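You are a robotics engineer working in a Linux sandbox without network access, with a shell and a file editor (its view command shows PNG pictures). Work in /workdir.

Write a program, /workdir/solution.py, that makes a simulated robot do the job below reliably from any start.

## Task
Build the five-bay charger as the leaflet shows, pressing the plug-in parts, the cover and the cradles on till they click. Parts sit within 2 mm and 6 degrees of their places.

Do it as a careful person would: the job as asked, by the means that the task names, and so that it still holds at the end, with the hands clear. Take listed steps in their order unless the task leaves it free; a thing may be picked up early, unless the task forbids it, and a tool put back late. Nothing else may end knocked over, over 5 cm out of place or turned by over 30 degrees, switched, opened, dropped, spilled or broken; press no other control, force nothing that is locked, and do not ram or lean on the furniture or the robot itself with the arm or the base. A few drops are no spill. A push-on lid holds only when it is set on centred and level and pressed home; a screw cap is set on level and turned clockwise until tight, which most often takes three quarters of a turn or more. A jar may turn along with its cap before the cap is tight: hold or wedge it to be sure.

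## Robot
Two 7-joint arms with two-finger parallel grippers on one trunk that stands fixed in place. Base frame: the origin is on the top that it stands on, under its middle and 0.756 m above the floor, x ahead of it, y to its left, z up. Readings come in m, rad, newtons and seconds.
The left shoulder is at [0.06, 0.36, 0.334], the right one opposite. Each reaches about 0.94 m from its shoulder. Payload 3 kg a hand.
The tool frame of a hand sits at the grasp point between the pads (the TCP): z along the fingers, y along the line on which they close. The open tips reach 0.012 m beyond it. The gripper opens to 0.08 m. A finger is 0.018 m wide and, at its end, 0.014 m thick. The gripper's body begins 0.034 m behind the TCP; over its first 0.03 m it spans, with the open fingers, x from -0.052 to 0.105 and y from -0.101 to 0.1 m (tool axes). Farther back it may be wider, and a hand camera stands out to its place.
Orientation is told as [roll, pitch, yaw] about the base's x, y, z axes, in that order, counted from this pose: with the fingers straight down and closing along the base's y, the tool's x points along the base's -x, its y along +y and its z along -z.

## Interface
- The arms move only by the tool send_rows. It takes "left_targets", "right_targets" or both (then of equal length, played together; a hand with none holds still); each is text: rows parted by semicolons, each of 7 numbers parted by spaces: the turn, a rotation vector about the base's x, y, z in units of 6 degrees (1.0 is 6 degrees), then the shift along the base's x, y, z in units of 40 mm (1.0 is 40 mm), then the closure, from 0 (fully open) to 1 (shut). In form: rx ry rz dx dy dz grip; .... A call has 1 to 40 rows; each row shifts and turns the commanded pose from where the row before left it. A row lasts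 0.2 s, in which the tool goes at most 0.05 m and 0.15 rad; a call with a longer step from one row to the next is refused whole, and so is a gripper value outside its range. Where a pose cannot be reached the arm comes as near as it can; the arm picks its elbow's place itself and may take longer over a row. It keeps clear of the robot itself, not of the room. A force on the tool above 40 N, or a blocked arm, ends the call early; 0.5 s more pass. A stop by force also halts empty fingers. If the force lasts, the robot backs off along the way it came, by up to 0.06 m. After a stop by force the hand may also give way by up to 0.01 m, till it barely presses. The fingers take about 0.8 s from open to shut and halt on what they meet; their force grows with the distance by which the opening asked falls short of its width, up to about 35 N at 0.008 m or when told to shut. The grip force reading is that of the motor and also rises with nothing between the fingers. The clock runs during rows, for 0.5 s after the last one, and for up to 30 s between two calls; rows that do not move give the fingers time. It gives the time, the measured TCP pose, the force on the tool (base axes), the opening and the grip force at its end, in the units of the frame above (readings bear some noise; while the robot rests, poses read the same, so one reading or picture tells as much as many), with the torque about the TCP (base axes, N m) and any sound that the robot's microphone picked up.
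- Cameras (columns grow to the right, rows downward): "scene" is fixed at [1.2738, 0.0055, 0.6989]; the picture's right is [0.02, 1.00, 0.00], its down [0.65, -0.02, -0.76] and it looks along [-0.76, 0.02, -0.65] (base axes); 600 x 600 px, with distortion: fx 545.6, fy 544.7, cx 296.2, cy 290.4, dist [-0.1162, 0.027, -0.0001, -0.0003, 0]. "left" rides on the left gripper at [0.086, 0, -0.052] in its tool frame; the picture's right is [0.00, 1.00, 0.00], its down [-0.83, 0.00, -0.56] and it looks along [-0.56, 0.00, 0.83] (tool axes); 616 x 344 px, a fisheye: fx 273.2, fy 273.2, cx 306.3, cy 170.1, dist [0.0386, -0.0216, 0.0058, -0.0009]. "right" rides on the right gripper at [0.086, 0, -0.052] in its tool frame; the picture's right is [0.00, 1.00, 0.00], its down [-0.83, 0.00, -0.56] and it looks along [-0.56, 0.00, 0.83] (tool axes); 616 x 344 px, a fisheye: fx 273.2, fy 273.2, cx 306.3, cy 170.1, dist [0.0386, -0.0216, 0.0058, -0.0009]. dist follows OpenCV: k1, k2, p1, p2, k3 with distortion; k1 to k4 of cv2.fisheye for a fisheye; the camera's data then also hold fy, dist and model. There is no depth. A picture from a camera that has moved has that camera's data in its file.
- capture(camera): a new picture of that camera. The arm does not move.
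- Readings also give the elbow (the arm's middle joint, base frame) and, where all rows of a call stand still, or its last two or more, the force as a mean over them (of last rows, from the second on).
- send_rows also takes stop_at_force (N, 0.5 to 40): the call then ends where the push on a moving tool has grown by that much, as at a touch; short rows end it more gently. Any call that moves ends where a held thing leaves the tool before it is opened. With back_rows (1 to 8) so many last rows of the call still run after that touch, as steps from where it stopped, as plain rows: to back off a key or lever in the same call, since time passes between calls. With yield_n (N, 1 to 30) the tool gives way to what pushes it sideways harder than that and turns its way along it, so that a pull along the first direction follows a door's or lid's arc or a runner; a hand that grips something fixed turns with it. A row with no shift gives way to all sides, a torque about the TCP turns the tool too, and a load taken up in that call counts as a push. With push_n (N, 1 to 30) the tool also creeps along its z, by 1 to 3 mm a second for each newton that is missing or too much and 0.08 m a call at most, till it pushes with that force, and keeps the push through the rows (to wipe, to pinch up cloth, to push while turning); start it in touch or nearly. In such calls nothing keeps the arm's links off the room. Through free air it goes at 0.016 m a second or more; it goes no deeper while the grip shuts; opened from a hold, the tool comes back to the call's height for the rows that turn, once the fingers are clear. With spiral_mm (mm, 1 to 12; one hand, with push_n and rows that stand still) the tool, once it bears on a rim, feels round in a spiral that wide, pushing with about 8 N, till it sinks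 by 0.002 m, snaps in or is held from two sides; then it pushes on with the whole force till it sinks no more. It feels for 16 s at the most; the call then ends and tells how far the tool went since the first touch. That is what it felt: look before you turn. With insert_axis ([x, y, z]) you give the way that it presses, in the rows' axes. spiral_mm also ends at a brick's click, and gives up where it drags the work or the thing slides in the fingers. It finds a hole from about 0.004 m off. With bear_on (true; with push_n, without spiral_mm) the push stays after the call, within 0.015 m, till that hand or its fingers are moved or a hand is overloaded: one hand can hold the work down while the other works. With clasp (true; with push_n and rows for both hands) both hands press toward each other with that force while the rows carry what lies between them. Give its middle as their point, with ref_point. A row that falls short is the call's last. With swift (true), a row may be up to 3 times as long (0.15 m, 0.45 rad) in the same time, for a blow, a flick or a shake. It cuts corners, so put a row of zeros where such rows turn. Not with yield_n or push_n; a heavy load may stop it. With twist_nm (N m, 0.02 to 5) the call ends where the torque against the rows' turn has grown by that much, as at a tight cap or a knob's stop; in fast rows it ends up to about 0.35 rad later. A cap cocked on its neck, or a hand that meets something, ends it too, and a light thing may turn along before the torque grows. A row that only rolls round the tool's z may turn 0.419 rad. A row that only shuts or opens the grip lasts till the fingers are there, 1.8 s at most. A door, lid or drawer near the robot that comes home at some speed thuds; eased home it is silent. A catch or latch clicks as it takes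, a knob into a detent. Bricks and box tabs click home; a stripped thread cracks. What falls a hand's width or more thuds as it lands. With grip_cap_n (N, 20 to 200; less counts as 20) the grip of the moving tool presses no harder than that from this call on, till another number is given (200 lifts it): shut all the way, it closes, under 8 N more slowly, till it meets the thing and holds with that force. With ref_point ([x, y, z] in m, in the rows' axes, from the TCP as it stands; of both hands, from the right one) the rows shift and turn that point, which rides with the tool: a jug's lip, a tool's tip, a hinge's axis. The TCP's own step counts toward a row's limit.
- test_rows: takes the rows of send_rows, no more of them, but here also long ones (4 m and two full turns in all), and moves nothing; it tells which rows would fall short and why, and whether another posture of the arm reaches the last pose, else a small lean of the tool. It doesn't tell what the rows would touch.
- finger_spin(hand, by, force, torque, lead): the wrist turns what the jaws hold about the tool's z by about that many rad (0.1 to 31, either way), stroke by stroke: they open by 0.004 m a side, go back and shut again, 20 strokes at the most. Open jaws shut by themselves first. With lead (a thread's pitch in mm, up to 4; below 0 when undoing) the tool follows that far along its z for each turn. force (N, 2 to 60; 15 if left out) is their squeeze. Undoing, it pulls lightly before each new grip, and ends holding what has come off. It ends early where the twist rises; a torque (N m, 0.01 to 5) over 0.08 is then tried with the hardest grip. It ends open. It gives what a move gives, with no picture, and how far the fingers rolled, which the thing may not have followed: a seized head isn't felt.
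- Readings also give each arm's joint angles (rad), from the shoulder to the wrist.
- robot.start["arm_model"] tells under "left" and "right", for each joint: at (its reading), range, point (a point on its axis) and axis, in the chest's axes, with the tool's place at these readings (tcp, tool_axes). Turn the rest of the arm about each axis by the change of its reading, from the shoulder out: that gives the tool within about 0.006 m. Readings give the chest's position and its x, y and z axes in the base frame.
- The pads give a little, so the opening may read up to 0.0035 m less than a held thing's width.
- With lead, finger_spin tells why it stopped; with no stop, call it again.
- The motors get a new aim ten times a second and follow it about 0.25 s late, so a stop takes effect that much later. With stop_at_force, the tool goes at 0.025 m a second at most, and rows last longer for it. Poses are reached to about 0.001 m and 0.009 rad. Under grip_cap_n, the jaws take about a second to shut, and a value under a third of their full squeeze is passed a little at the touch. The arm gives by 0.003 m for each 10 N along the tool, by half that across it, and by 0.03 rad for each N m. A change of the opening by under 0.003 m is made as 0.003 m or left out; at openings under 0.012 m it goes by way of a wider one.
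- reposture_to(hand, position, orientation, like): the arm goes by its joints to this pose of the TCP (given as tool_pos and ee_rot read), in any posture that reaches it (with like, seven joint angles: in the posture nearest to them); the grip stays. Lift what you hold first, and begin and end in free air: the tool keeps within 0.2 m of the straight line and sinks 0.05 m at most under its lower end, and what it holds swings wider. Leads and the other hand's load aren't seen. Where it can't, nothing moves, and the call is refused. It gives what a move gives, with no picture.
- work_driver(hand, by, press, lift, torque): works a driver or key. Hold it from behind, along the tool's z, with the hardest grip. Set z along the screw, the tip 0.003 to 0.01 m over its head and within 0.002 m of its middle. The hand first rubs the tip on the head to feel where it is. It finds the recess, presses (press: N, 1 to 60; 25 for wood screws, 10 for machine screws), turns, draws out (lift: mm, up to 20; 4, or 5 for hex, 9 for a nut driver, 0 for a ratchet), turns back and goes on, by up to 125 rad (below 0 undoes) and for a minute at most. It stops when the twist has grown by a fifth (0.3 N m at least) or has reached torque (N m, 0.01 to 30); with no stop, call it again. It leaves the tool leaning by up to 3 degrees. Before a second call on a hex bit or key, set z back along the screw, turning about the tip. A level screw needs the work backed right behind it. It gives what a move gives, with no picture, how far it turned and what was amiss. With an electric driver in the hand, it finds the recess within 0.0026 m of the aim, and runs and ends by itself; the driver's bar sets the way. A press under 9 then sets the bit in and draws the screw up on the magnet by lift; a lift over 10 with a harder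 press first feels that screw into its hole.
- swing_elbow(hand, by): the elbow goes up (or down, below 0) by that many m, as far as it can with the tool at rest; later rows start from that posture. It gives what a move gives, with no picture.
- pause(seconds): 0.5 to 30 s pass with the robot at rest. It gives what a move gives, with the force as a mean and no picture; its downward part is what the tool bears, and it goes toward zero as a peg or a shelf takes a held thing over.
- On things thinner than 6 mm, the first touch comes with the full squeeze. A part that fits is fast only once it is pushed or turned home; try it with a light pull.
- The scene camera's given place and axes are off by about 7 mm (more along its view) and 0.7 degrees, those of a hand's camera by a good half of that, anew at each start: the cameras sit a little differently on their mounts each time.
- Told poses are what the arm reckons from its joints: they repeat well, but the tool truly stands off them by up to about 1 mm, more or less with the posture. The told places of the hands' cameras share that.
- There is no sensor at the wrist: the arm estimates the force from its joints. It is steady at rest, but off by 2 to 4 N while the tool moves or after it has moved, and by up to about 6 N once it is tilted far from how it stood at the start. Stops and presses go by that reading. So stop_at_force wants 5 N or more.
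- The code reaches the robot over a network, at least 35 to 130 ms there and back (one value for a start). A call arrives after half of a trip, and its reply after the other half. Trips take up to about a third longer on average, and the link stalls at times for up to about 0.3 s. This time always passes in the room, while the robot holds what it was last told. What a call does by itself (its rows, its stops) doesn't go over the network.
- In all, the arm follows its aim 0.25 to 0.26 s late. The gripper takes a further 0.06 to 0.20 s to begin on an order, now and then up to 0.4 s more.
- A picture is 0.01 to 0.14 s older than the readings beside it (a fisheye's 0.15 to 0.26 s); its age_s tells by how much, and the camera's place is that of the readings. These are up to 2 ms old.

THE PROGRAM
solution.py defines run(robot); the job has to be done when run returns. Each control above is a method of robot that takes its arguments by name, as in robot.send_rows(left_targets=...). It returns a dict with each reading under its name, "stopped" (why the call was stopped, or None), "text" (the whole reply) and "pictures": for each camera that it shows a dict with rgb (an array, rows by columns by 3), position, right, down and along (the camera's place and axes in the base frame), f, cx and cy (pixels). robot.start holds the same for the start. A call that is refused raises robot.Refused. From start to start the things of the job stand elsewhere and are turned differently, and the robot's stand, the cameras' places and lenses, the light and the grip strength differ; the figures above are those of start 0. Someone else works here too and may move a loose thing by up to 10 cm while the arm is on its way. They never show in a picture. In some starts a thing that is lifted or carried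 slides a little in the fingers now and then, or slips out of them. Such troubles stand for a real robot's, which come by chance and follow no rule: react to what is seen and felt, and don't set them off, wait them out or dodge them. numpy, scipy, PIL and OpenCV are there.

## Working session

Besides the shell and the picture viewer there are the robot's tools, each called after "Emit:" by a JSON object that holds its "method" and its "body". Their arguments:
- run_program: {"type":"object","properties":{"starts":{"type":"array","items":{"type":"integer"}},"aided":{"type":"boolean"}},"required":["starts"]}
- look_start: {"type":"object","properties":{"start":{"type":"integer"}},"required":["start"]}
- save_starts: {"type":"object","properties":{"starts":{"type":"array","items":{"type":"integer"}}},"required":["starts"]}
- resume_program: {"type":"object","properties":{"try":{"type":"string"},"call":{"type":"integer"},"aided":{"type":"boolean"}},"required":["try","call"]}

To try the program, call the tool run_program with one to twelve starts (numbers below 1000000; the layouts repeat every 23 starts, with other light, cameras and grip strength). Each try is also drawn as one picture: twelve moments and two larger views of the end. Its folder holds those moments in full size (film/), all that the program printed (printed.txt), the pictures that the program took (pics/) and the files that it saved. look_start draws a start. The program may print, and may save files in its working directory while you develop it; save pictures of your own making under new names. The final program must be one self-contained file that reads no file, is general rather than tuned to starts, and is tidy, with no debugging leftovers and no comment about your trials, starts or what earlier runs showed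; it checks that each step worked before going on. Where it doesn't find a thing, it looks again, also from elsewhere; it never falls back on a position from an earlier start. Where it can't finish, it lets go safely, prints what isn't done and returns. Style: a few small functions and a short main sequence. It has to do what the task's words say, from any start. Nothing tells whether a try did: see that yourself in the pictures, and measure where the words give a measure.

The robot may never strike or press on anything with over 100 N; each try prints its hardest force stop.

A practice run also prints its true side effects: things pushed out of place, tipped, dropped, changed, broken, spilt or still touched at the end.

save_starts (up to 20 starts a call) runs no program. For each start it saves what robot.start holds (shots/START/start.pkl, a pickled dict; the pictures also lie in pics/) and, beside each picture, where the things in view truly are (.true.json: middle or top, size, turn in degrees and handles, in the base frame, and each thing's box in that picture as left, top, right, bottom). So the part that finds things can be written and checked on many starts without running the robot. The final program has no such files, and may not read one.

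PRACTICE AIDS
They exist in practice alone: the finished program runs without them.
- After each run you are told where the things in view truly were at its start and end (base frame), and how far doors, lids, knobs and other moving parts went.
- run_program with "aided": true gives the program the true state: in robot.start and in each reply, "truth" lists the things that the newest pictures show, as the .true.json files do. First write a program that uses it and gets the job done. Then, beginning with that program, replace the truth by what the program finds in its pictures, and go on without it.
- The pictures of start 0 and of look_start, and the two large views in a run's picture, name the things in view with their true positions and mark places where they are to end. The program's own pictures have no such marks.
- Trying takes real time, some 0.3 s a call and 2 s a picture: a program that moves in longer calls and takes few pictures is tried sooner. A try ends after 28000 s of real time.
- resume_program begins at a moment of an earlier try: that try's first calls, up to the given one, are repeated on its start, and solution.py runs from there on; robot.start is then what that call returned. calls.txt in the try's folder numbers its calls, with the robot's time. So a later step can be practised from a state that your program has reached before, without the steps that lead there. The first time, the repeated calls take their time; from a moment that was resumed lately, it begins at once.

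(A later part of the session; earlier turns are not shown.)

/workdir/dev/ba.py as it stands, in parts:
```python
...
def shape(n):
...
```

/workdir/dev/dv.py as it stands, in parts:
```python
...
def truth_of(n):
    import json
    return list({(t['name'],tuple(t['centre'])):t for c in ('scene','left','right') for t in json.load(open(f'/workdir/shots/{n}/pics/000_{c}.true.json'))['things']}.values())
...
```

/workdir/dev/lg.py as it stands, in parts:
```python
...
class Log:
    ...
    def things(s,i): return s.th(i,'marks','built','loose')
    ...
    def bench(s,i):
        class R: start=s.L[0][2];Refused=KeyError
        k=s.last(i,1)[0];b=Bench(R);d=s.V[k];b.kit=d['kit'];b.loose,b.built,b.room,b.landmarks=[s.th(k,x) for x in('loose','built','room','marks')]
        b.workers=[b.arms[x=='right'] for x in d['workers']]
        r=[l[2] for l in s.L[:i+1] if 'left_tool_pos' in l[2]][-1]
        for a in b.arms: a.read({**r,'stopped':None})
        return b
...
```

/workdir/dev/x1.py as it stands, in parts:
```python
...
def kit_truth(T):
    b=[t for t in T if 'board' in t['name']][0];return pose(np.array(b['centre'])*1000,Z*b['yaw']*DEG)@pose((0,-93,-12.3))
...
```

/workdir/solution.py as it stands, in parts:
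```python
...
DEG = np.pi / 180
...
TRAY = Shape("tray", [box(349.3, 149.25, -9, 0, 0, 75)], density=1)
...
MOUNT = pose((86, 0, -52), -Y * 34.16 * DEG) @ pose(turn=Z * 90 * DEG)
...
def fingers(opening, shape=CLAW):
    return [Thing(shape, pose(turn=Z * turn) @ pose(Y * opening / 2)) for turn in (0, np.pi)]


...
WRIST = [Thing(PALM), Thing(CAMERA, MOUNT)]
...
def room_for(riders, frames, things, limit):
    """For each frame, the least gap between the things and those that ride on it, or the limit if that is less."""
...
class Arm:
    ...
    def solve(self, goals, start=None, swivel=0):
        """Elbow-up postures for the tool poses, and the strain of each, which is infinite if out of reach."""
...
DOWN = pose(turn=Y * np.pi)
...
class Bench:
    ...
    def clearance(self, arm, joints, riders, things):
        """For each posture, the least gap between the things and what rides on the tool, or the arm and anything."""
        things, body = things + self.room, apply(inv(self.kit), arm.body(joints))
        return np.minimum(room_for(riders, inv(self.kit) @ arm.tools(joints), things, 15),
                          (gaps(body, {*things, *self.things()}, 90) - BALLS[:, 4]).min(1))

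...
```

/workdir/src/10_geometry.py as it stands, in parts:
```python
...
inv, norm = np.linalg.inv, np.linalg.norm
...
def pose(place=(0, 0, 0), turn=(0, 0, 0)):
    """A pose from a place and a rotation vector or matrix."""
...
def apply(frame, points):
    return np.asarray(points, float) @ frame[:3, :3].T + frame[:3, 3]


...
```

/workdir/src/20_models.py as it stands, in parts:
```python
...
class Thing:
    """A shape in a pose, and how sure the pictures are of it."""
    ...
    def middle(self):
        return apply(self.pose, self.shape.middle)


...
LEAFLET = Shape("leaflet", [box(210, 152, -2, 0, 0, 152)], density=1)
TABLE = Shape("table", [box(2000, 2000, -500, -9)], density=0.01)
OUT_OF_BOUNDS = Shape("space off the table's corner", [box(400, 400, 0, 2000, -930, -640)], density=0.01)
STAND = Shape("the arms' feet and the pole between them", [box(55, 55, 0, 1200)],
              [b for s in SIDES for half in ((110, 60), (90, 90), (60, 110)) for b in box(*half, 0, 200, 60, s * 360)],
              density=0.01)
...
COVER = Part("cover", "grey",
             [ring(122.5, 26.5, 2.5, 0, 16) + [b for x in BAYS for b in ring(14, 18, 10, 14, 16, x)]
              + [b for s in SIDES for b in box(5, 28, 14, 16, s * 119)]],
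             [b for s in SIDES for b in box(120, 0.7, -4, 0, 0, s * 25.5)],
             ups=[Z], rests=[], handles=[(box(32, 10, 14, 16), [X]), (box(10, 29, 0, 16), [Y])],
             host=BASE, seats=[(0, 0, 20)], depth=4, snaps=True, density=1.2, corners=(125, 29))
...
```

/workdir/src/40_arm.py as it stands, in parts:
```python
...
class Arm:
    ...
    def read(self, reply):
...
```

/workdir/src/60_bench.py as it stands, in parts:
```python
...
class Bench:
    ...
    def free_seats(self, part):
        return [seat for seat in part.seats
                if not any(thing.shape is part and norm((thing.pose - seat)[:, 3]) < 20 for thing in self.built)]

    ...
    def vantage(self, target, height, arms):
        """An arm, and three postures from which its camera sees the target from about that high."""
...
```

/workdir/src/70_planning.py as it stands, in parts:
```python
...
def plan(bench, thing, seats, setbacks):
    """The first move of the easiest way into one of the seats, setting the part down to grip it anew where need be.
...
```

```bash
cd /workdir && cat src/30_vision.py src/50_finding.py src/55_parts.py; cat dev/dv.py
```

```text
# ---------------------------------------------------------------- fitting shapes to pictures

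NEAR = (6, 4, 3, 2, 2, 1.5, 1.5)
WIDE = (16, 14, 12, 10, 8, 6) + NEAR


def told_pose(picture):
    left, _, right = np.linalg.svd(np.c_[picture["right"], picture["down"], picture["along"]])
    return pose(np.array(picture["position"]) * 1000, left @ right)


class View:
    """A picture, the pose of its camera, and the parts of the hand that stand in front of it."""

    def __init__(self, picture, frame, own=()):
        self.picture, self.pose, self.own, self.grains = picture, frame, list(own), {}
        self.light = cv2.GaussianBlur((picture["rgb"] / np.float32(255)) ** 2.2, (0, 0), 0.7)
        self.image = 255 * self.light ** (1 / 2.2)
        self.focus = np.array([picture["f"], picture["fy"]])
        self.centre = np.array([picture["cx"], picture["cy"]])
        self.fisheye = picture["model"] == "fisheye"
        self.bend = np.array(picture["dist"])[[3, 2, 1, 0] if self.fisheye else [4, 1, 0]]

    @property
    def eye(self):
        return self.pose[:3, 3]

    def project(self, points):
        local = (points - self.eye) @ self.pose[:3, :3]
        aside = np.hypot(local[..., 0], local[..., 1]) + 1e-9
        angle = np.arctan2(aside, local[..., 2])
        angle = np.minimum(angle, 1.7) if self.fisheye else np.tan(np.minimum(angle, 0.9))
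        radius = angle * np.polyval(np.r_[self.bend, 1], angle ** 2)
        return local[..., :2] * (radius / aside)[..., None] * self.focus + self.centre

    def slope(self, points):
        """The pixels of points, and how they move per mm."""
        pixels = self.project(points)
        return pixels, np.stack([self.project(points + axis * 0.01) - pixels for axis in (X, Y, Z)], -1) * 100

    def grain(self, blur):
        """At each pixel, the doubled angle across an edge as a complex number, of size near 1 if the edge is clear."""
        blur = 1.5 ** max(-1, round(np.log(blur) / np.log(1.5)))
        if blur not in self.grains:
            image = cv2.GaussianBlur(self.image, (0, 0), blur)
            down, right = np.gradient(image * (1 + blur), axis=(0, 1))
            doubled = (right + 1j * down) ** 2
            self.grains[blur] = doubled.sum(2) / (abs(doubled).sum(2) + (4 + 0.1 * image.mean(2)) ** 2)
        return self.grains[blur]

    def sees(self, points, things):
        """Whether each point lies in the picture, hidden by none of the things."""
        pixels = self.project(points)
        seen = (pixels > 6).all(1) & (pixels < np.array(self.image.shape[1::-1]) - 7).all(1)
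        if self.fisheye:
            seen &= norm(pixels - self.centre, axis=1) < 280
        for thing in placed(self.pose, self.own) + list(things):
            near = np.flatnonzero(seen)
            near = near[norm(np.cross(unit(points[near] - self.eye), thing.middle - self.eye), axis=1)
                        < thing.shape.radius]
            if len(near):
                back = inv(thing.pose)
                seen[near] = ~blocked(thing.shape.boxes, apply(back, self.eye), apply(back, points[near]))
        return seen

    def facing(self, thing):
        """For each of the thing's edge points, how many of its two faces are turned to the camera."""
        sight = thing.shape.points - apply(inv(thing.pose), self.eye)
        return (np.einsum("nfj,nj->nf", thing.shape.faces, sight) > 0).sum(1)

    def edges(self, thing, others=()):
        """The thing's edge points that show here, bar those that a thin face crowds against another edge."""
        points, faces = apply(thing.pose, thing.shape.points), thing.shape.faces @ thing.pose[:3, :3].T
        slope, facing = self.slope(points)[1], self.facing(thing)
        along = np.einsum("nij,nj->ni", slope, unit(np.cross(faces[:, 0], faces[:, 1])))
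        width = abs(np.einsum("ni,nij,nfj->nf", unit(along)[:, ::-1] * (1, -1), slope, faces))
        clear = (facing == 1) | ((facing == 2) & (width.min(1) > 3.5))
        chosen = np.flatnonzero(clear & (norm(along, axis=1) > 0.2 * norm(slope, axis=(1, 2))))
        return chosen[self.sees(points[chosen], [thing] + [t for t in others if t is not thing])]

    def match(self, thing, chosen, reach):
        """For edge points: how their pixel moves with the pose, how far off the picture's edge is, its strength."""
        faces = thing.shape.faces[chosen]
        points = apply(thing.pose, thing.shape.points[chosen] + thing.shape.bevel * unit(faces).sum(1))
        pixels, slope = self.slope(points)
        along = unit(np.einsum("nij,nj->ni", slope, np.cross(faces[:, 0], faces[:, 1]) @ thing.pose[:3, :3].T))
        across = along[:, ::-1] * (1, -1)
        steps = np.arange(-np.ceil(reach) - 1.5, np.ceil(reach) + 1.6, 0.5)
        line = pixels[:, None] + across[:, None] * steps[:, None]
        profile = sum(sample(self.light, line + along[:, None] * shift) for shift in (-1.5, 0, 1.5)) / 3
        rise = norm(profile[:, 2:] - profile[:, :-2], axis=2)
        before, here, after = rise[:, :-2], rise[:, 1:-1], rise[:, 2:]
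        contrast = ((here >= before) & (here > after)) * here / np.sqrt(abs(profile[:, 2:-2]).mean(2) + 0.005)
        best = np.arange(len(points)), (np.sqrt(contrast) * np.exp(-(steps[2:-2] / reach) ** 2)).argmax(1)
        before, here, after, contrast = before[best], here[best], after[best], contrast[best]
        between = (after - before) / np.maximum(8 * here - 4 * (before + after), 1e-9)
        miss = steps[2:-2][best[1]] + (contrast > 0) * between
        return points, np.einsum("ni,nij->nj", across, slope), miss, contrast ** 2 / (contrast ** 2 + 0.05 ** 2)


def sample(image, pixels):
    return cv2.remap(image, pixels.astype(np.float32), None, cv2.INTER_CUBIC, borderMode=cv2.BORDER_REPLICATE)


def spread(turn, shift, axes=np.eye(3)):
    """The weight of a guessed pose that may be off by so many degrees and mm about and along the axes."""
    both = np.kron(np.eye(2), axes[:3, :3])
    return both @ np.diag(1 / np.r_[np.ones(3) * turn * DEG, np.ones(3) * shift] ** 2) @ both.T


def fit(sightings, frame, prior, others=(), reaches=NEAR):
    """Move a frame, and the things that ride on it, till their edges lie on those in the views.

    sightings are pairs of a view and a thing. Returns the frame and the weight of the evidence.
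    """
    now, weight = frame, np.zeros((6, 6))
    for turn, reach in enumerate(reaches):
        moved = placed(now @ inv(frame), [thing for _, thing in sightings])
        if turn % 3 == 0:
            still = [t for t in others if not any(t is thing for _, thing in sightings)]
            shown = [view.edges(thing, still + [t for (v, _), t in zip(sightings, moved) if v is view])
                     for (view, _), thing in zip(sightings, moved)]
        weight, drive = np.zeros((6, 6)), prior @ offset(now, frame)
        for (view, _), thing, chosen in zip(sightings, moved, shown):
            if len(chosen):
                points, pull, miss, strength = view.match(thing, chosen, reach)
                rows = np.c_[np.cross(points - now[:3, 3], pull), pull]
                trust = strength / (1 + (3 * miss / reach) ** 2) * (1.5 / reach) ** 2
                weight += rows.T @ (rows * trust[:, None])
                drive += rows.T @ (trust * miss)
        now = nudged(now, np.linalg.solve(weight + prior, drive))
    return now, weight


def anchor(view, marks, prior, others):
    """Correct the pose of a view's camera by things whose poses are known."""
    seen, _ = fit([(view, mark) for mark in marks], view.pose, prior, others)
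    view.pose = view.pose @ inv(seen) @ view.pose


def agreement(thing, views, others=()):
    """The share of the thing's edges that the views show in place. Its far ends count most, faint creases least."""
    marks, weights = [], []
    for view in views:
        chosen = view.edges(thing, others)
        if len(chosen):
            _, pull, miss, strength = view.match(thing, chosen, 2.5)
            left = miss
            for _ in range(3):  # the camera may stand a little off its reckoned place
                trust = strength * np.exp(-(left / 2) ** 2) / len(miss)
                left = miss - pull @ np.linalg.solve(pull.T * trust @ pull + 0.2 * np.eye(3), pull.T * trust @ miss)
            marks += list(np.sqrt(strength) * np.exp(-left ** 2))
            excuse = 0.75 * (view.facing(thing)[chosen] == 2) * (1 - strength)
            weights += list((400 + norm(thing.shape.points[chosen] - thing.shape.middle, axis=1) ** 2) * (1 - excuse))
    return np.dot(marks, weights) / (sum(weights) + 2500)


def likeness(shape, frames, shifts, views, blur):
    """A quick score for the shape in each of the frames, moved by each of that frame's shifts."""
    total = 0
    for view in views:
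        sight = view.eye - frames[:, :3, 3] - frames[:, :3, :3] @ shape.middle
        chosen = shape.outlines[(np.einsum("na,nab->nb", sight, frames[:, :3, :3]) @ SIGHTS.T).argmax(1)]
        pixels, slope = view.slope(shape.points[chosen] @ frames[:, :3, :3].mT + frames[:, None, :3, 3])
        ways = np.cross(shape.faces[:, 0], shape.faces[:, 1])[chosen] @ frames[:, :3, :3].mT
        along = (unit(np.einsum("npia,npa->npi", slope, ways)) @ (1, -1j)).astype(np.complex64)
        grain = np.pad(view.grain(blur * view.focus[0] / norm(sight[0])), 1)
        column, row = (np.clip(pixels[:, None, :, i] + shifts @ slope[:, :, i].mT + 1.5, 0, grain.shape[1 - i] - 1)
                       .astype(int) for i in (0, 1))
        total = total - (grain[row, column] @ along[..., None] ** 2)[..., 0].real / chosen.shape[1]
    return total / len(views)


def likeliest(shape, frames, shifts, views, blur, count=1):
    """The best few of those poses, no two of them turned nearly alike."""
    shifts = np.broadcast_to(shifts, (len(frames), *shifts.shape[-2:]))
    scores = np.concatenate([likeness(shape, frames[n:n + 50], shifts[n:n + 50], views, blur)
                             for n in range(0, len(frames), 50)])
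    found = []
    for n in np.argsort(-scores.max(1)):
        if len(found) < count and all(norm(offset(frames[n], other)[:3]) > 20 * DEG for other in found):
            found.append(pose(shifts[n, scores[n].argmax()]) @ frames[n])
    return found


# ---------------------------------------------------------------- finding things

def grid(xs, ys, z=0):
    return np.stack(np.broadcast_arrays(*np.meshgrid(xs, ys), z), -1).astype(float)


def find_kit(view):
    """The pose of the light tray with the dark base on it, from a view in the robot's frame."""
    plan = sample(view.image[..., 0], view.project(grid(np.arange(-100, 1200, 4), np.arange(-600, 800, 4))))
    cells = grid(np.arange(-400, 401, 4), np.arange(-400, 401, 4))
    guesses = []
    for heading in np.arange(0, 360, 3) * DEG:
        local = apply(pose(TRAY.middle * (1, 1, 0), -Z * heading), cells)
        outside, base = distance(TRAY.boxes, local), distance(np.array(box(127, 31, 0, 1)), local)
        sketch = np.where(outside > 0, 0.4, base > 0).astype(np.float32)
        near = outside < 25
        sketch = near * (sketch - sketch[near].mean())
        _, score, _, corner = cv2.minMaxLoc(cv2.matchTemplate(plan, sketch, cv2.TM_CCORR))
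        guesses.append((score, pose((300 + 4 * corner[0], 4 * corner[1] - 200, 0), Z * heading)))
    best = max(guesses, key=lambda guess: guess[0])[1]
    options = []
    for turn in (0, np.pi):
        kit = best @ pose(turn=Z * turn) @ pose(-TRAY.middle * (1, 1, 0))
        kit, _ = fit([(view, Thing(shape, kit)) for shape in LANDMARKS], kit, spread((1, 1, 3), 12), reaches=WIDE)
        options.append((agreement(Thing(BASE, kit), [view]), kit))
    return max(options, key=lambda option: option[0])


def find_leaflet(view):
    """The leaflet that leans behind the tray, from a view in the kit's frame."""
    shifts, options = grid(np.arange(-150, 151, 6), np.arange(-10, 11, 5)).reshape(-1, 3), []
    for y in range(200, 340, 20):
        frames = np.array([pose((0, y, TABLE.high[2]), Z * turn * DEG) @ pose(turn=X * 60 * DEG)
                           for turn in range(-24, 25, 2)])
        leaflet = Thing(LEAFLET, likeliest(LEAFLET, frames, shifts, [view], 6)[0])
        leaflet.pose, _ = fit([(view, leaflet)], leaflet.pose, spread((0.3, 0.3, 3), (20, 20, 1)), reaches=WIDE[3:])
        options.append((agreement(leaflet, [view]), leaflet))
    return max(options, key=lambda option: option[0])


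def find_tcp(views):
    """Where the point between the fingers lies in the frame of the camera that took the views."""
    views = [(View(view.picture, np.eye(4)), view.own) for view in views]
    shifts = np.array(list(itertools.product(np.arange(-12, 12.1, 1.5), repeat=3)))
    scores = sum(likeness(FINGER, finger.pose[None], shifts[None], [view], 1.2)
                 for view, own in views for finger in own[:2])
    shift = pose(shifts[scores.argmax()])
    fingers = [(view, Thing(FINGER, shift @ finger.pose)) for view, own in views for finger in own[:2]]
    return fit(fingers, shift @ inv(MOUNT), spread(0.05, 3))[0][:3, 3]


def find_mount(views, tools, kit):
    """The true place of a hand camera on its tool, and of the kit, from views of the tray and the fingers."""
    tcp = find_tcp(views)
    mount = inv(pose(tcp, MOUNT[:3, :3].T))
    for view, tool in zip(views, tools):
        view.pose = inv(kit) @ tool @ mount
    turns = np.array([pose(turn=Z * turn * DEG) for turn in range(-2, 3)])
    shifts = np.array(list(itertools.product(np.arange(-44, 45, 4.0), repeat=3)))
    scores = sum(likeness(shape, turns, shifts, views, 4) for shape in LANDMARKS)
    turn, shift = np.unravel_index(scores.argmax(), scores.shape)
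    kit = kit @ pose(shifts[shift]) @ turns[turn]

    def misfit(steps):
        place, camera = nudged(kit, np.r_[0, 0, steps[:4]]), nudged(mount, steps[4:])
        misses = [root @ offset(seen, view.pose @ inv(tool @ camera) @ place)
                  for view, tool, (seen, root) in zip(views, tools, fits)]
        return np.r_[np.ravel(misses), 10 * apply(camera, tcp)]

    for reaches in (WIDE[3:], NEAR, NEAR[2:]):
        fits = []
        for view, tool in zip(views, tools):
            view.pose = inv(kit) @ tool @ mount
            seen, weight = fit([(view, Thing(shape)) for shape in LANDMARKS], np.eye(4),
                               spread(0.3, 2), reaches=reaches)
            fits.append((seen, np.linalg.cholesky(inv(inv(weight + spread(90, 900)) + inv(spread(0.1, 0.5)))).T))
        steps = least_squares(misfit, np.zeros(10), loss="soft_l1", x_scale="jac").x
        kit, mount = nudged(kit, np.r_[0, 0, steps[:4]]), nudged(mount, steps[4:])
    return mount, kit, misfit(np.zeros(10)).std()


def tint(colours, name):
    """How surely, from 0 to 1, each colour is the named one."""
    red, green, blue = np.moveaxis(np.log(np.maximum(colours, 0) + 8), -1, 0)
    bright = colours.mean(-1)
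    neutral = np.minimum(3 - 10 * abs(blue - red + 0.05), 2 - 5 * abs(2 * green - red - blue - 0.04))
    tests = {"orange": (10 * (red - green) - 1.5, 10 * (green - blue) - 1),
             "blue": (10 * (blue + 0.6 * red - 1.6 * green) - 0.7, 10 * (blue - red) - 2),
             "green": (10 * (green - red) - 0.5, 10 * (green - blue)),
             "black": (neutral, (105 - bright) / 60),
             "grey": (neutral, (bright - 35) / 30)}
    return np.clip(np.minimum(*tests[name]), 0, 1)


def cues(part, cells, views, things):
    """A map of where such a part may lie: its colour, and corners that no known thing accounts for."""
    total, count, height = 0, 0.3, np.ptp(part.boxes[0, 2]) / 2 + 10 * (part.radius > 100) - 1
    for view in views:
        shown = view.sees(cells.reshape(-1, 3), things).reshape(cells.shape[:2]).astype(np.float32)
        shown = cv2.erode(shown, np.ones((3, 3))) * (200 / norm(cells - view.eye, axis=-1)) ** 2
        colours = sample(view.image, view.project(cells + Z * height))
        cue = tint(colours, part.colour)
        if part.colour == "grey":
            down, right = np.gradient(np.log(np.maximum(colours, 0).mean(2) + 20))
            doubled = (shown > 0) * (right + 1j * down) ** 2 / (right ** 2 + down ** 2 + 0.002)
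            doubled *= cv2.dilate(cue, np.ones((7, 7)))
            cue = gaussian_filter(abs(doubled), 3) - 0.8 * abs(gaussian_filter(doubled, 3))
        total, count = total + shown * cue, count + shown
    return gaussian_filter(total / count, part.radius / 6)


def floor_under(points, things):
    """The height of whatever lies level under each point."""
    heights = np.full(points.shape[:-1], TABLE.high[2])
    for thing in things:
        local = apply(inv(thing.pose), points)
        for (xs, ys, zs) in thing.shape.boxes if thing.pose[2, 2] > 0.99 and thing.shape.high[2] < 30 else ():
            over = (local[..., 0] > xs[0]) & (local[..., 0] < xs[1]) & (local[..., 1] > ys[0]) & (local[..., 1] < ys[1])
            heights[over] = np.maximum(heights[over], zs[1] + thing.pose[2, 3])
    return heights


def lying(part, up, heading):
    """The pose, about its middle, of a part that lies with the given direction up."""
    return pose(turn=Z * heading) @ pose(turn=Rotation.align_vectors([Z], [up])[0].as_matrix()) @ pose(-part.middle)


def share(colour, points, views, things):
    """How much of what the views show at the points is of that colour."""
    colours = [sample(view.image, view.project(points)[None])[0, view.sees(points, things)] for view in views]
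    return tint(np.concatenate(colours), colour).sum() / (sum(map(len, colours)) + 1)


def merit(thing, views, things):
    """How well the views bear a part out, in its edges and its colour."""
    part, things = thing.shape, [other for other in things if other is not thing]
    inside = apply(thing.pose, part.points + 0.2 * part.faces.sum(1))[::3]
    leeway = 0.6 if part is MODULE else 0.4  # its shiny sides mirror other colours
    score = agreement(thing, views, things) * min(1, leeway + share(part.colour, inside, views, things))
    if part is COVER:
        score *= min(1, 0.7 + share("green", apply(thing.pose, STRIPE), views, things))
    return score


def oddness(thing, things):
    """A discount on a part's merit for leaning, lying upside down, floating, or sinking into other things."""
    lean = np.arccos(min(1, (abs(thing.shape.ups) @ abs(thing.pose[2, :3])).max()))
    others = [other for other in things if other is not thing] + [Thing(TABLE)]
    gap = gaps(apply(thing.pose, np.r_[thing.shape.hull, thing.shape.core]), others, 5).min()
    return min(lean, 0.08) + 0.05 * (thing.pose[2, 2] < -0.5) + np.clip(0.1 * (abs(gap) - 1.5), 0, 0.3)


def surest(things):
    return max(things, key=lambda thing: thing.merit)


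def refine(part, frame, views, things, leaning):
    """The part as fitted to the views from a pose that is nearly right."""
    thing, prior = Thing(part, frame), spread(100 / part.radius, 3) if leaning else spread((0.5, 0.5, 10), (5, 5, 0.2))
    middle, _ = fit([(view, thing) for view in views], frame @ pose(part.middle), prior, things, (4, 3, 3, 2.5, 2.5))
    thing.pose = middle @ pose(-part.middle)
    thing.merit = merit(thing, views, things) - oddness(thing, things)
    return thing


def settle(part, frame, views, things, leaning):
    """Refine a rough pose, by ever finer trials and then by a fit."""
    free = (leaning, leaning, 1)
    turns = np.array(list(itertools.product(*[range(-n, n + 1) for n in free]))) * min(5, 200 / part.radius) * DEG
    shifts = np.array(list(itertools.product(range(-3, 4), range(-3, 4), range(-2 * leaning, 2 * leaning + 1))))
    for scale in (1, 0.5):
        frames = np.array([nudged(frame @ pose(part.middle), np.r_[turn * scale, 0, 0, 0]) for turn in turns])
        step = 0.04 * part.radius * scale
        frame = likeliest(part, frames @ pose(-part.middle), shifts * step, views, 0.6 * step)[0]
    return refine(part, frame, views, things, leaning)


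def recognise(part, spot, views, things, leaning):
    """The part that best explains the views, lying near the spot either flat or leaning."""
    rim = spot + grid(*[np.linspace(-0.7, 0.7, 3) * part.radius] * 2, 5).reshape(-1, 3)
    worth = {view: view.sees(rim, things).mean() * unit(view.eye - spot)[2] / norm(view.eye - spot) for view in views}
    views = sorted(views, key=worth.get, reverse=True)[:4]
    things = [t for t in things if norm(t.middle - spot) < t.shape.radius + part.radius + 60]
    headings = np.arange(0, 360, 12 if part.radius < 35 else 6) * DEG
    leans = [np.array([np.cos(way), np.sin(way), 0]) * lean * DEG
             for lean in (17, 34) for way in np.arange(0, 360, 1020 / lean) * DEG] if leaning else [Z * 0]
    frames = np.array([pose(spot, lean) @ lying(part, up, heading)
                       for lean in leans for up in part.ups[:1 if leaning else None] for heading in headings
                       if heading < 3.14 or abs(up[2]) < 1 or len(part.twins) == 1])
    span = np.arange(-2 * int(part.radius), 2 * int(part.radius) + 1)
    floor, reach = floor_under(spot + grid(span, span), things), 12 if part is BAR else 7
    shifts = np.tile(grid(*[np.arange(-reach, reach + 1) * 0.08 * part.radius] * 2).reshape(-1, 3), (len(frames), 1, 1))
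    for frame, moves in zip(frames, shifts):
        hull = apply(frame, part.hull)
        column, row = np.moveaxis((0.85 * (hull - spot) + moves[:, None] - span[0] + 0.5).astype(int)[..., :2], -1, 0)
        moves[:, 2] = (floor[row, column] - hull[:, 2]).max(1)
    rough = likeliest(part, frames, shifts, views, 0.05 * part.radius, 6)
    if not leaning and all(frame[2, 2] < 0.99 for frame in rough):
        upright = frames[:, 2, 2] > 0.99
        rough += likeliest(part, frames[upright], shifts[upright], views, 0.05 * part.radius)
    if part in (BOARD, COVER):  # they look much the same one bay further on
        rough, leaning = [frame @ pose(X * bay) for frame in rough[:2] for bay in BAYS], True
    options = sorted((settle(part, frame, views, things, leaning) for frame in rough), key=lambda thing: -thing.merit)
    if len(part.twins) == 1:
        options += [settle(part, thing.pose @ pose(turn=Z * np.pi), views, things, leaning)
                    for thing in options if thing.merit > options[0].merit - 0.2]
    return surest(options)


def find_parts(part, count, area, views, things, least, guesses=()):
    """Up to count such parts in the area or near the guesses, the surest first, down to the least merit.

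    What lies apart from the known things is preferred, since their shadows and edges can pass for a part.
    """
    cells = grid(*(np.arange(low, high + 1, 2) for low, high in area))
    cells[..., 2] = 1 + grey_opening(floor_under(cells, [t for t in things if t.shape.colour != part.colour]), 8)
    cue, options = cues(part, cells, views, things), []
    clutter = [thing for thing in things if thing.shape is not TRAY]
    apart = 25 + gaps(cells + 4 * Z, clutter, 25)
    for _ in range(count + 10):
        peak = np.unravel_index((cue * apart).argmax(), cue.shape)
        if cue[peak] < 0.03 or sum(thing.merit > 0.65 for thing in options) >= count:
            break
        known = things + [thing for thing in options if thing.merit > 0.55]
        best = recognise(part, cells[peak], views, known, False)
        if best.merit < 0.65 and cue[peak] > 0.3:
            best = surest([best, recognise(part, cells[peak], views, known, True)])
        cue[norm(cells - cells[peak], axis=-1) < 0.7 * part.radius] = 0
        if best.merit > 0.55:
            cue[gaps(cells * (1, 1, 0) + Z * best.middle, [Thing(part.solid, best.pose)], 7) < 6] = 0
        options.append(best)
    options += [settle(part, guess.pose, views, things, True) for guess in guesses]
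    for thing in options:
        thing.merit = merit(thing, views, things) - oddness(thing, things)
    found = []
    for thing in sorted(options, key=lambda thing: -thing.merit):
        if thing.merit > least and gaps(thing.middle[None], [Thing(part.solid, t.pose) for t in found], 9)[0] > 2:
            found.append(thing)
    found.sort(key=lambda t: -t.merit - 0.02 * max(0, gaps(apply(t.pose, part.hull), clutter, 5).min()))
    return found[:count]
import glob,pickle,sys,time
sys.path.insert(0,'/workdir')
for f in sorted(glob.glob('/workdir/src/*.py')): exec(compile(open(f).read(),f,'exec'))
from mont import mont
np.set_printoptions(suppress=True,linewidth=170,precision=2)
def draw(v,things,s=3,gam=.55,others=(),crop=None):
    im=cv2.resize((255*(v.picture['rgb']/255)**gam).astype(np.uint8)[...,::-1],None,fx=s,fy=s,interpolation=cv2.INTER_CUBIC)
    for th in things:
        k=v.edges(th,list(things)+list(others))
        for u in (v.project(apply(th.pose,th.shape.points[k]))+.5)*s-.5: cv2.circle(im,tuple(np.round(u*4).astype(int)),3,(0,0,255),-1,cv2.LINE_AA,2)
    if crop is not None:
        c=(v.project(crop[0])*s).astype(int);r=crop[1]
        im=cv2.copyMakeBorder(im,r,r,r,r,0);c=np.clip(c,0,np.array(im.shape[1::-1])-2*r);im=im[c[1]:c[1]+2*r,c[0]:c[0]+2*r]
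    return im
def o6(a,b):
    e=offset(a,b);e[:3]/=DEG;return e
def tool_of(r,h): return pose(np.array(r[h+'_tool_pos'])*1000,Rotation.from_euler('xyz',r[h+'_ee_rot']).as_matrix()@np.diag([-1.,1,-1]))
def kit_truth(T):
    b=[t for t in T if 'board' in t['name']][0];return pose(np.array(b['centre'])*1000,Z*b['yaw']*DEG)@pose((0,-93,-12.3))
SETS={int(f.split('start')[1].split('/')[0]):f for f in glob.glob('/workdir/runs/00[89]_*/data.pkl')}
NAMES={'inlet':INLET,'bar':BAR,'board':BOARD,'block':BLOCK,'module':MODULE,'cover':COVER,'cradle':CRADLE}
def face_offsets(groups,reach=2.5):
    """groups: list of lists of (view,thing,others) sharing one rigid pose; least squares for face plane shifts"""
    sh=groups[0][0][1].shape;keys={};idx=np.zeros((len(sh.points),2),int)
    for i,(p,f) in enumerate(zip(sh.points,sh.faces)):
        for k in (0,1):
            a=abs(f[k]).argmax();idx[i,k]=keys.setdefault(('xyz'[a],round(float(p[a]),2)),len(keys))
    n=len(keys);H=np.eye(n)*3;g=np.zeros(n)
    for G in groups:
        A=[];b=[];w=[]
        for v,th,ot in G:
            c=v.edges(th,ot)
            if not len(c): continue
            P,pull,miss,st=v.match(th,c,reach);r=np.zeros((len(c),n+6));r[:,n:]=np.c_[np.cross(P-G[0][1].pose[:3,3],pull),pull]
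            for k in (0,1): r[np.arange(len(c)),idx[c,k]]+=((abs(unit(sh.faces[c,k]))@th.pose[:3,:3].T)*pull).sum(1)
            A.append(r);b.append(miss);w.append(st**2/(1+(miss/1.2)**2)**2)
        if not A: continue
        A=np.concatenate(A);b=np.concatenate(b);w=np.concatenate(w);h=A.T@(A*w[:,None]);e=A.T@(w*b);hi=inv(h[n:,n:]+spread(.5,2))
        H+=h[:n,:n]-h[:n,n:]@hi@h[n:,:n];g+=e[:n]-h[:n,n:]@hi@e[n:]
    x=np.linalg.solve(H,g)
    print(sh.name,' '.join('%s%g>%.2f'%(*k,k[1]+x[i]) for k,i in sorted(keys.items()) if H[i,i]>40))
def note(*a): print(' ',*[np.round(x,2) if isinstance(x,(float,np.ndarray)) else x for x in a])
class Fake:
    Refused=KeyError
    def __init__(s,n): s.start=pickle.load(open(f'/workdir/shots/{n}/start.pkl','rb'))
def truth_of(n):
    import json
    return list({(t['name'],tuple(t['centre'])):t for c in ('scene','left','right') for t in json.load(open(f'/workdir/shots/{n}/pics/000_{c}.true.json'))['things']}.values())
def gripper(tool,o): return placed(tool,fingers(o,FINGER)+WRIST[:1])
```

```bash
cd /workdir && export OMP_NUM_THREADS=1 OPENBLAS_NUM_THREADS=1 && cat > dev/far1.py <<'E'
exec(open('/workdir/dev/lg.py').read())
N=[]
def note(*a): N.append(a)
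L=Log('028_start86')
k=[k for k in L.V if len(L.V[k]['loose'])>=16][0]
b=L.bench(k)
print([(t.shape.name,t.middle.round(),t.pose[2,:3].round(1)) for t in b.loose]);print(b.room[0].pose, b.kit)
far=kit_truth(truth_of(2317));print(far)
pickle.dump(([(t.shape.name,t.pose) for t in b.loose],b.room[0].pose),open('/tmp/l17.pkl','wb'))
leaf=b.room[0].pose
for pull in (0,45,100,150):
    b.kit=far@pose(-X*pull);b.room=[Thing(LEAFLET,pose(X*pull)@leaf),Thing(TABLE),Thing(OUT_OF_BOUNDS,pose(X*pull)),Thing(STAND,inv(b.kit))]
    b.workers=sorted(b.arms,key=lambda a:norm(a.pivots[0]-b.kit[:3,3]))
    print('pull',pull)
    for th in b.loose:
        if th.middle[0]<100 and th.shape is not COVER: continue
        part=th.shape
        try: a,_=b.vantage(th.middle,part.overlook,b.workers);v=a.side
        except Trouble: v='NOVIEW'
        try: m=plan(b,th,[x@w for x in b.free_seats(part) for w in part.twins],0);p=(m.arm.side,round(float(N[-1][1]),1),N[-1][8])
        except Trouble: p='NOGRIP'
        print('  ',part.name,th.middle.round(),[int(norm(apply(b.kit,th.middle)-a.pivots[0])) for a in b.arms],v,p,flush=True)
E
timeout 550 python3 dev/far1.py
```

```text
[('circuit board', array([ 0., 93., 12.]), array([-0.,  0.,  1.])), ('cover', array([  0., 177.,  14.]), array([0., 0., 1.])), ('cradle', array([-321.,  133.,   14.]), array([ 0., -0.,  1.])), ('cradle', array([-316.,  -23.,   14.]), array([-0., -0.,  1.])), ('cradle', array([-244.,    4.,   14.]), array([ 0., -0.,  1.])), ('cradle', array([-180.,  -23.,   14.]), array([-0.,  0.,  1.])), ('cradle', array([ 74., -84.,  11.]), array([ 0.3, -0.2,  0.9])), ('power inlet', array([-230.,  -75.,    7.]), array([-0.,  0.,  1.])), ('contact block', array([144., -62.,   6.]), array([ 0.,  1., -0.])), ('contact block', array([151.,  46.,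   6.]), array([ 0.,  1., -0.])), ('contact block', array([188.,  69.,   6.]), array([-0.,  1., -0.])), ('contact block', array([379.,  78.,  -3.]), array([-0.,  1., -0.])), ('contact block', array([249., 102.,   6.]), array([0., 1., 0.])), ('ballast bar', array([228., 198.,   5.]), array([-0., -0.,  1.])), ('ballast bar', array([-174.,  163.,    5.]), array([0., 0., 1.])), ('controller module', array([338., 146.,   7.]), array([0., 0., 1.]))]
[[  1.     0.01  -0.01 -33.88]
 [ -0.01   0.5   -0.87 249.18]
 [ -0.     0.87   0.5  -10.18]
 [  0.     0.     0.     1.  ]] [[   0.97   -0.24    0.    514.29]
 [   0.24    0.97    0.   -126.89]
 [   0.      0.      1.     -0.9 ]
 [   0.      0.      0.      1.  ]]
[[   0.97   -0.24    0.    671.5 ]
 [   0.24    0.97    0.   -139.24]
 [   0.      0.      1.      3.7 ]
 [   0.      0.      0.      1.  ]]
pull 0
   cover [  0. 177.  14.] [728, 760] left ('right', 6.0, [0, 0, 0])
   contact block [144. -62.   6.] [983, 854] right NOGRIP
   contact block [151.  46.   6.] [915, 868] left NOGRIP
   contact block [188.  69.   6.] [927, 905] left NOGRIP
   contact block [379.  78.  -3.] [1069, 1088] NOVIEW NOGRIP
   contact block [249. 102.   6.] [952, 967] right NOGRIP
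   ballast bar [228. 198.   5.] [886, 969] NOVIEW ('left', 15.1, [20, 20, 20])
   controller module [338. 146.   7.] [999, 1057] NOVIEW NOGRIP
pull 45
   cover [  0. 177.  14.] [700, 722] left ('right', 5.9, [0, 0, 0])
   contact block [144. -62.   6.] [956, 813] right ('right', 14.0, [0, 0, 0])
   contact block [151.  46.   6.] [885, 827] left ('right', 14.9, [0, 0, 0])
   contact block [188.  69.   6.] [895, 864] left ('right', 16.8, [10, 10, 10])
   contact block [379.  78.  -3.] [1033, 1045] NOVIEW NOGRIP
   contact block [249. 102.   6.] [918, 925] left ('left', 19.6, [30, 30, 20])
   ballast bar [228. 198.   5.] [851, 929] NOVIEW ('left', 9.3, [0, 0, 0])
   controller module [338. 146.   7.] [962, 1016] NOVIEW NOGRIP
pull 100
   cover [  0. 177.  14.] [667, 676] left ('right', 5.7, [0, 0, 0])
   contact block [144. -62.   6.] [924, 762] right ('right', 13.9, [10, 10, 10])
   contact block [151.  46.   6.] [850, 777] left ('right', 15.5, [0, 0, 0])
   contact block [188.  69.   6.] [858, 814] left ('right', 13.8, [10, 10, 10])
   contact block [379.  78.  -3.] [991, 994] right NOGRIP
   contact block [249. 102.   6.] [879, 875] left ('right', 15.8, [20, 20, 20])
   ballast bar [228. 198.   5.] [809, 880] left ('right', 8.5, [20, 20, 20])
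   controller module [338. 146.   7.] [919, 965] left ('left', 21.2, [30, 30, 30])
pull 150
   cover [  0. 177.  14.] [641, 637] left ('right', 5.6, [0, 0, 0])
   contact block [144. -62.   6.] [897, 718] left ('right', 14.2, [10, 10, 10])
   contact block [151.  46.   6.] [820, 733] left ('right', 15.2, [20, 20, 20])
   contact block [188.  69.   6.] [826, 769] left ('right', 6.6, [50, 40, 40])
   contact block [379.  78.  -3.] [954, 948] right ('right', 32.0, [40, 40, 30])
   contact block [249. 102.   6.] [844, 830] left ('right', 14.1, [10, 10, 10])
   ballast bar [228. 198.   5.] [773, 837] left ('right', 5.9, [0, 0, 0])
   controller module [338. 146.   7.] [881, 919] left ('right', 6.4, [30, 30, 30])
```

View /workdir/shots/2340/pics/000_scene.png

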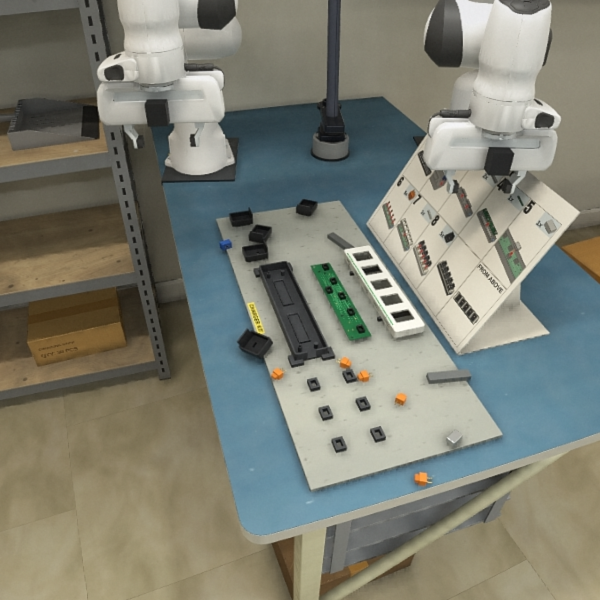

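```bash
cd /workdir && export OMP_NUM_THREADS=1 OPENBLAS_NUM_THREADS=1 && rm -rf src_bak6 && cp -r src src_bak6 && cp solution.py dev/solution_033.py && cat > dev/far2.py <<'E'
exec(open('/workdir/dev/lg.py').read())
for s in list(range(23))+[26,29,2317]:
    K=kit_truth(truth_of(s));sh=np.array([(60,360,334),(60,-360,334)])
    d=lambda p:int(norm(apply(K,p)-sh,axis=1).min())
    pulls=np.arange(0,300,10);r=room_for([Thing(TRAY)],np.array([K@pose((-p,0,10)) for p in pulls]),[Thing(STAND)],20)
    print(s,[d(p) for p in ((349,75,0),(349,-74,0),(349,224,0),(180,15,0),(296,-15,0))],pulls[np.argmax(r<5)],end=' | ')
print()
L=Log('028_start86');k=[k for k in L.V if len(L.V[k]['loose'])>=16][0];b=L.bench(k);far=kit_truth(truth_of(2317));leaf=b.room[0].pose
pull=160;b.kit=far@pose(-X*pull);b.room=[Thing(LEAFLET,pose(X*pull)@leaf),Thing(TABLE),Thing(OUT_OF_BOUNDS,pose(X*pull)),Thing(STAND,inv(b.kit))]
spots = np.array([(-0.6, -0.5, 1), (-0.25, 0, 1), (-0.6, 0.5, 1)])
for target in ((539,78,-3),(420,60,0)):
  for tilt in (-.7,-.5,-.3,0,.4,.8,1,1.2):
    o=[]
    for h in (110,140,170,200,230,260,290,320,350):
        tools=np.array([pose(target,Z*hd*DEG)@DOWN@pose(turn=Y*tilt)@pose(-MOUNT[:3,3]-sp*h) for hd in range(0,360,30) for sp in spots])
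        for a in b.arms:
            j,st=a.solve(b.kit@tools);c=b.clearance(a,j,WRIST+fingers(80),b.things());st[c<14]=np.inf;m=st.reshape(-1,3).max(1).min()
            if m<np.inf:o.append('%d%s%.1f'%(h,a.side[0],m))
    print(target,tilt,o)
E
timeout 550 python3 dev/far2.py; cat dev/x1.py dev/rec.py dev/res.py dev/ed.py dev/final.sh dev/build.sh
```

```text
0 [835, 929, 758, 765, 855] 150 | 1 [893, 979, 826, 808, 905] 200 | 2 [761, 865, 676, 712, 792] 220 | 3 [894, 906, 818, 762, 862] 30 | 4 [807, 907, 725, 748, 834] 290 | 5 [844, 936, 770, 771, 862] 170 | 6 [817, 917, 735, 758, 843] 200 | 7 [902, 993, 829, 824, 918] 270 | 8 [799, 899, 715, 742, 826] 0 | 9 [870, 954, 804, 784, 881] 190 | 10 [822, 905, 760, 736, 832] 160 | 11 [818, 914, 741, 752, 840] 290 | 12 [837, 934, 757, 771, 860] 270 | 13 [830, 921, 758, 756, 848] 100 | 14 [857, 943, 790, 774, 870] 160 | 15 [870, 954, 805, 784, 881] 160 | 16 [782, 878, 704, 718, 805] 250 | 17 [906, 910, 831, 766, 866] 40 | 18 [856, 953, 777, 789, 879] 290 | 19 [788, 888, 705, 732, 815] 270 | 20 [834, 930, 755, 768, 857] 280 | 21 [823, 921, 742, 761, 848] 280 | 22 [802, 896, 728, 733, 822] 260 | 26 [761, 858, 682, 701, 785] 0 | 29 [821, 911, 749, 746, 838] 170 | 2317 [1046, 1049, 975, 893, 1000] 180 | 
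(539, 78, -3) -0.7 ['350r0.3']
(539, 78, -3) -0.5 []
(539, 78, -3) -0.3 []
(539, 78, -3) 0 []
(539, 78, -3) 0.4 []
(539, 78, -3) 0.8 ['320l1.1', '350l0.8']
(539, 78, -3) 1 ['290r0.6', '320r0.7', '350r0.7']
(539, 78, -3) 1.2 ['350r1.6']
(420, 60, 0) -0.7 ['140r0.6', '170r0.0', '200r0.0', '230r0.1', '260r0.2', '290r0.4', '320r0.6', '350r1.0']
(420, 60, 0) -0.5 ['200l1.5', '200r0.1', '230l0.0', '230r0.0', '260r0.0', '290l0.0', '290r0.0', '320l0.0', '320r0.0', '350l0.0', '350r0.0']
(420, 60, 0) -0.3 ['290r1.8', '320r0.2', '350l0.4', '350r0.0']
(420, 60, 0) 0 []
(420, 60, 0) 0.4 []
(420, 60, 0) 0.8 ['170r0.2', '200r0.3', '230r0.3', '260l0.2', '260r0.4', '290l0.2', '290r0.4', '320l0.2', '320r0.3', '350l0.3', '350r0.3']
(420, 60, 0) 1 ['200r0.7', '230r0.7', '260r0.7', '290r0.7', '320r0.7', '350r0.7']
(420, 60, 0) 1.2 ['290r1.5', '320r1.6', '350r1.6']

np.set_printoptions(suppress=True,linewidth=250,precision=2)
import pickle,time
_NOTES=open('notes.txt','w');_LOG=[]
def note(*a): print('[%d]'%(len(_LOG)-1),*[np.round(x,2) if isinstance(x,(float,np.ndarray)) else x for x in a],file=_NOTES,flush=True)
def o6(a,b):
    e=offset(a,b);e[:3]/=DEG;return e
def kit_truth(T):
    b=[t for t in T if 'board' in t['name']][0];return pose(np.array(b['centre'])*1000,Z*b['yaw']*DEG)@pose((0,-93,-12.3))
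def extra(r): return [l for l in r['text'].split('\n') if not l.startswith(('left_','right_','chest','clock','left joints','right joints','hardest press','stops so far'))]
def truth_gap(bench,thing):
    T=[t for t in _LOG[-1][2].get('truth',[]) if thing.shape.name.split()[-1] in t['name']]
    if not T: return ''
    d,t=min([(apply(inv(bench.kit),np.array(t['centre'])*1000)-thing.middle,t) for t in T],key=lambda o:norm(o[0]))
    dt=t['tilt']-np.arccos(np.clip(thing.pose[2,2],-1,1))/DEG
    return ('!!T' if norm(d)>2 or abs(dt)>3 else 'T')+str(d.round(1))+' %.0f'%dt
_HOME=[np.eye(4)]

class _Rec:
    def __init__(s,r): s._r=r; s.start=r.start; s.Refused=r.Refused; _LOG.append(('start',{},r.start))
    def __getattr__(s,n):
        f=getattr(s._r,n)
        def g(**k):
            try: o=f(**k)
            except s.Refused as e: note('REFUSED',n,str(e)); _LOG.append((n,k,{'refused':str(e)})); raise
            _LOG.append((n,k,{**o,'pictures':{c:{**p,'rgb':cv2.imencode('.png',p['rgb'])[1]} for c,p in o.get('pictures',{}).items()}}))
            if n!='capture' and extra(o): note('TEXT',extra(o))
            return o
        return g
_VIEWS={}
_snap=Bench.snap
def _snap2(b,arm):
    v=_snap(b,arm);f=lambda L:[(t.shape.name,t.pose) for t in L]
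    _VIEWS[len(_LOG)-1]=dict(pose=v.pose,side=arm.side,mount=arm.mount,opening=arm.opening,kit=b.kit,tool=arm.tool,load=f(arm.load),loose=f(b.loose),built=f(b.built),room=f(b.room),marks=f(b.landmarks),workers=[a.side for a in b.workers]);return v
Bench.snap=_snap2
_run=run
def run(robot):
    r=_Rec(robot);t=time.time()
    try: _run(r)
    finally: note('time',time.time()-t,time.process_time());pickle.dump((_LOG,_VIEWS),open('log.pkl','wb'))
# res.py run call script : solution.py = src + state of that moment + script (defines test(bench))
exec(open('/workdir/dev/lg.py').read())
import base64,os
G=Log(sys.argv[1]);i=int(sys.argv[2]);j=min(k for k in G.V if k>i);d=dict(G.V[j]);d['mounts']={v['side']:v['mount'] for k,v in G.V.items() if k<=j or k>100}
open('/tmp/state.py','w').write('''
import base64
_S=pickle.loads(base64.b64decode(%r))
_SH={x.name:x for x in (*LANDMARKS,INLET,BAR,BOARD,MODULE,BLOCK,COVER,CRADLE,LEAFLET,TABLE,OUT_OF_BOUNDS,STAND)};_SH["pole between the arms"]=STAND
def tru(bench,*names):
    T=_LOG[-1][2].get('truth',[]);return [(t['name'].split()[-1],apply(inv(_S['kit']),np.array(t['centre'])*1000).round(1),t['tilt']) for t in T if t['name'].split()[-1] in names]
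def run(robot):
    b=Bench(robot);b.kit=_S['kit'];b.loose,b.built,b.room,b.landmarks=[[Thing(_SH[n],f) for n,f in _S[x]] for x in('loose','built','room','marks')]
    b.workers=[b.arms[x=='right'] for x in _S['workers']]
    for a in b.workers: a.mount=_S['mounts'][a.side]
    test(b)
'''%base64.b64encode(pickle.dumps(d)))
os.system('bash /workdir/dev/build.sh dev/x1.py /tmp/state.py %s dev/rec.py'%sys.argv[3])
def sub(f,a,b):
    import glob
    f=glob.glob('/workdir/src/%s*'%f)[0];s=open(f).read();assert s.count(a)==1,(f,a,s.count(a));open(f,'w').write(s.replace(a,b))
#!/bin/bash
cd /workdir; cat src/*.py | grep -v '^\s*note(' > solution.py; python3 -m py_compile solution.py && wc -l solution.py
#!/bin/bash
# build.sh [extra files]: solution.py = src + extras
cd /workdir; cat src/*.py "$@" > solution.py; python3 -m py_compile solution.py && wc -l solution.py
```

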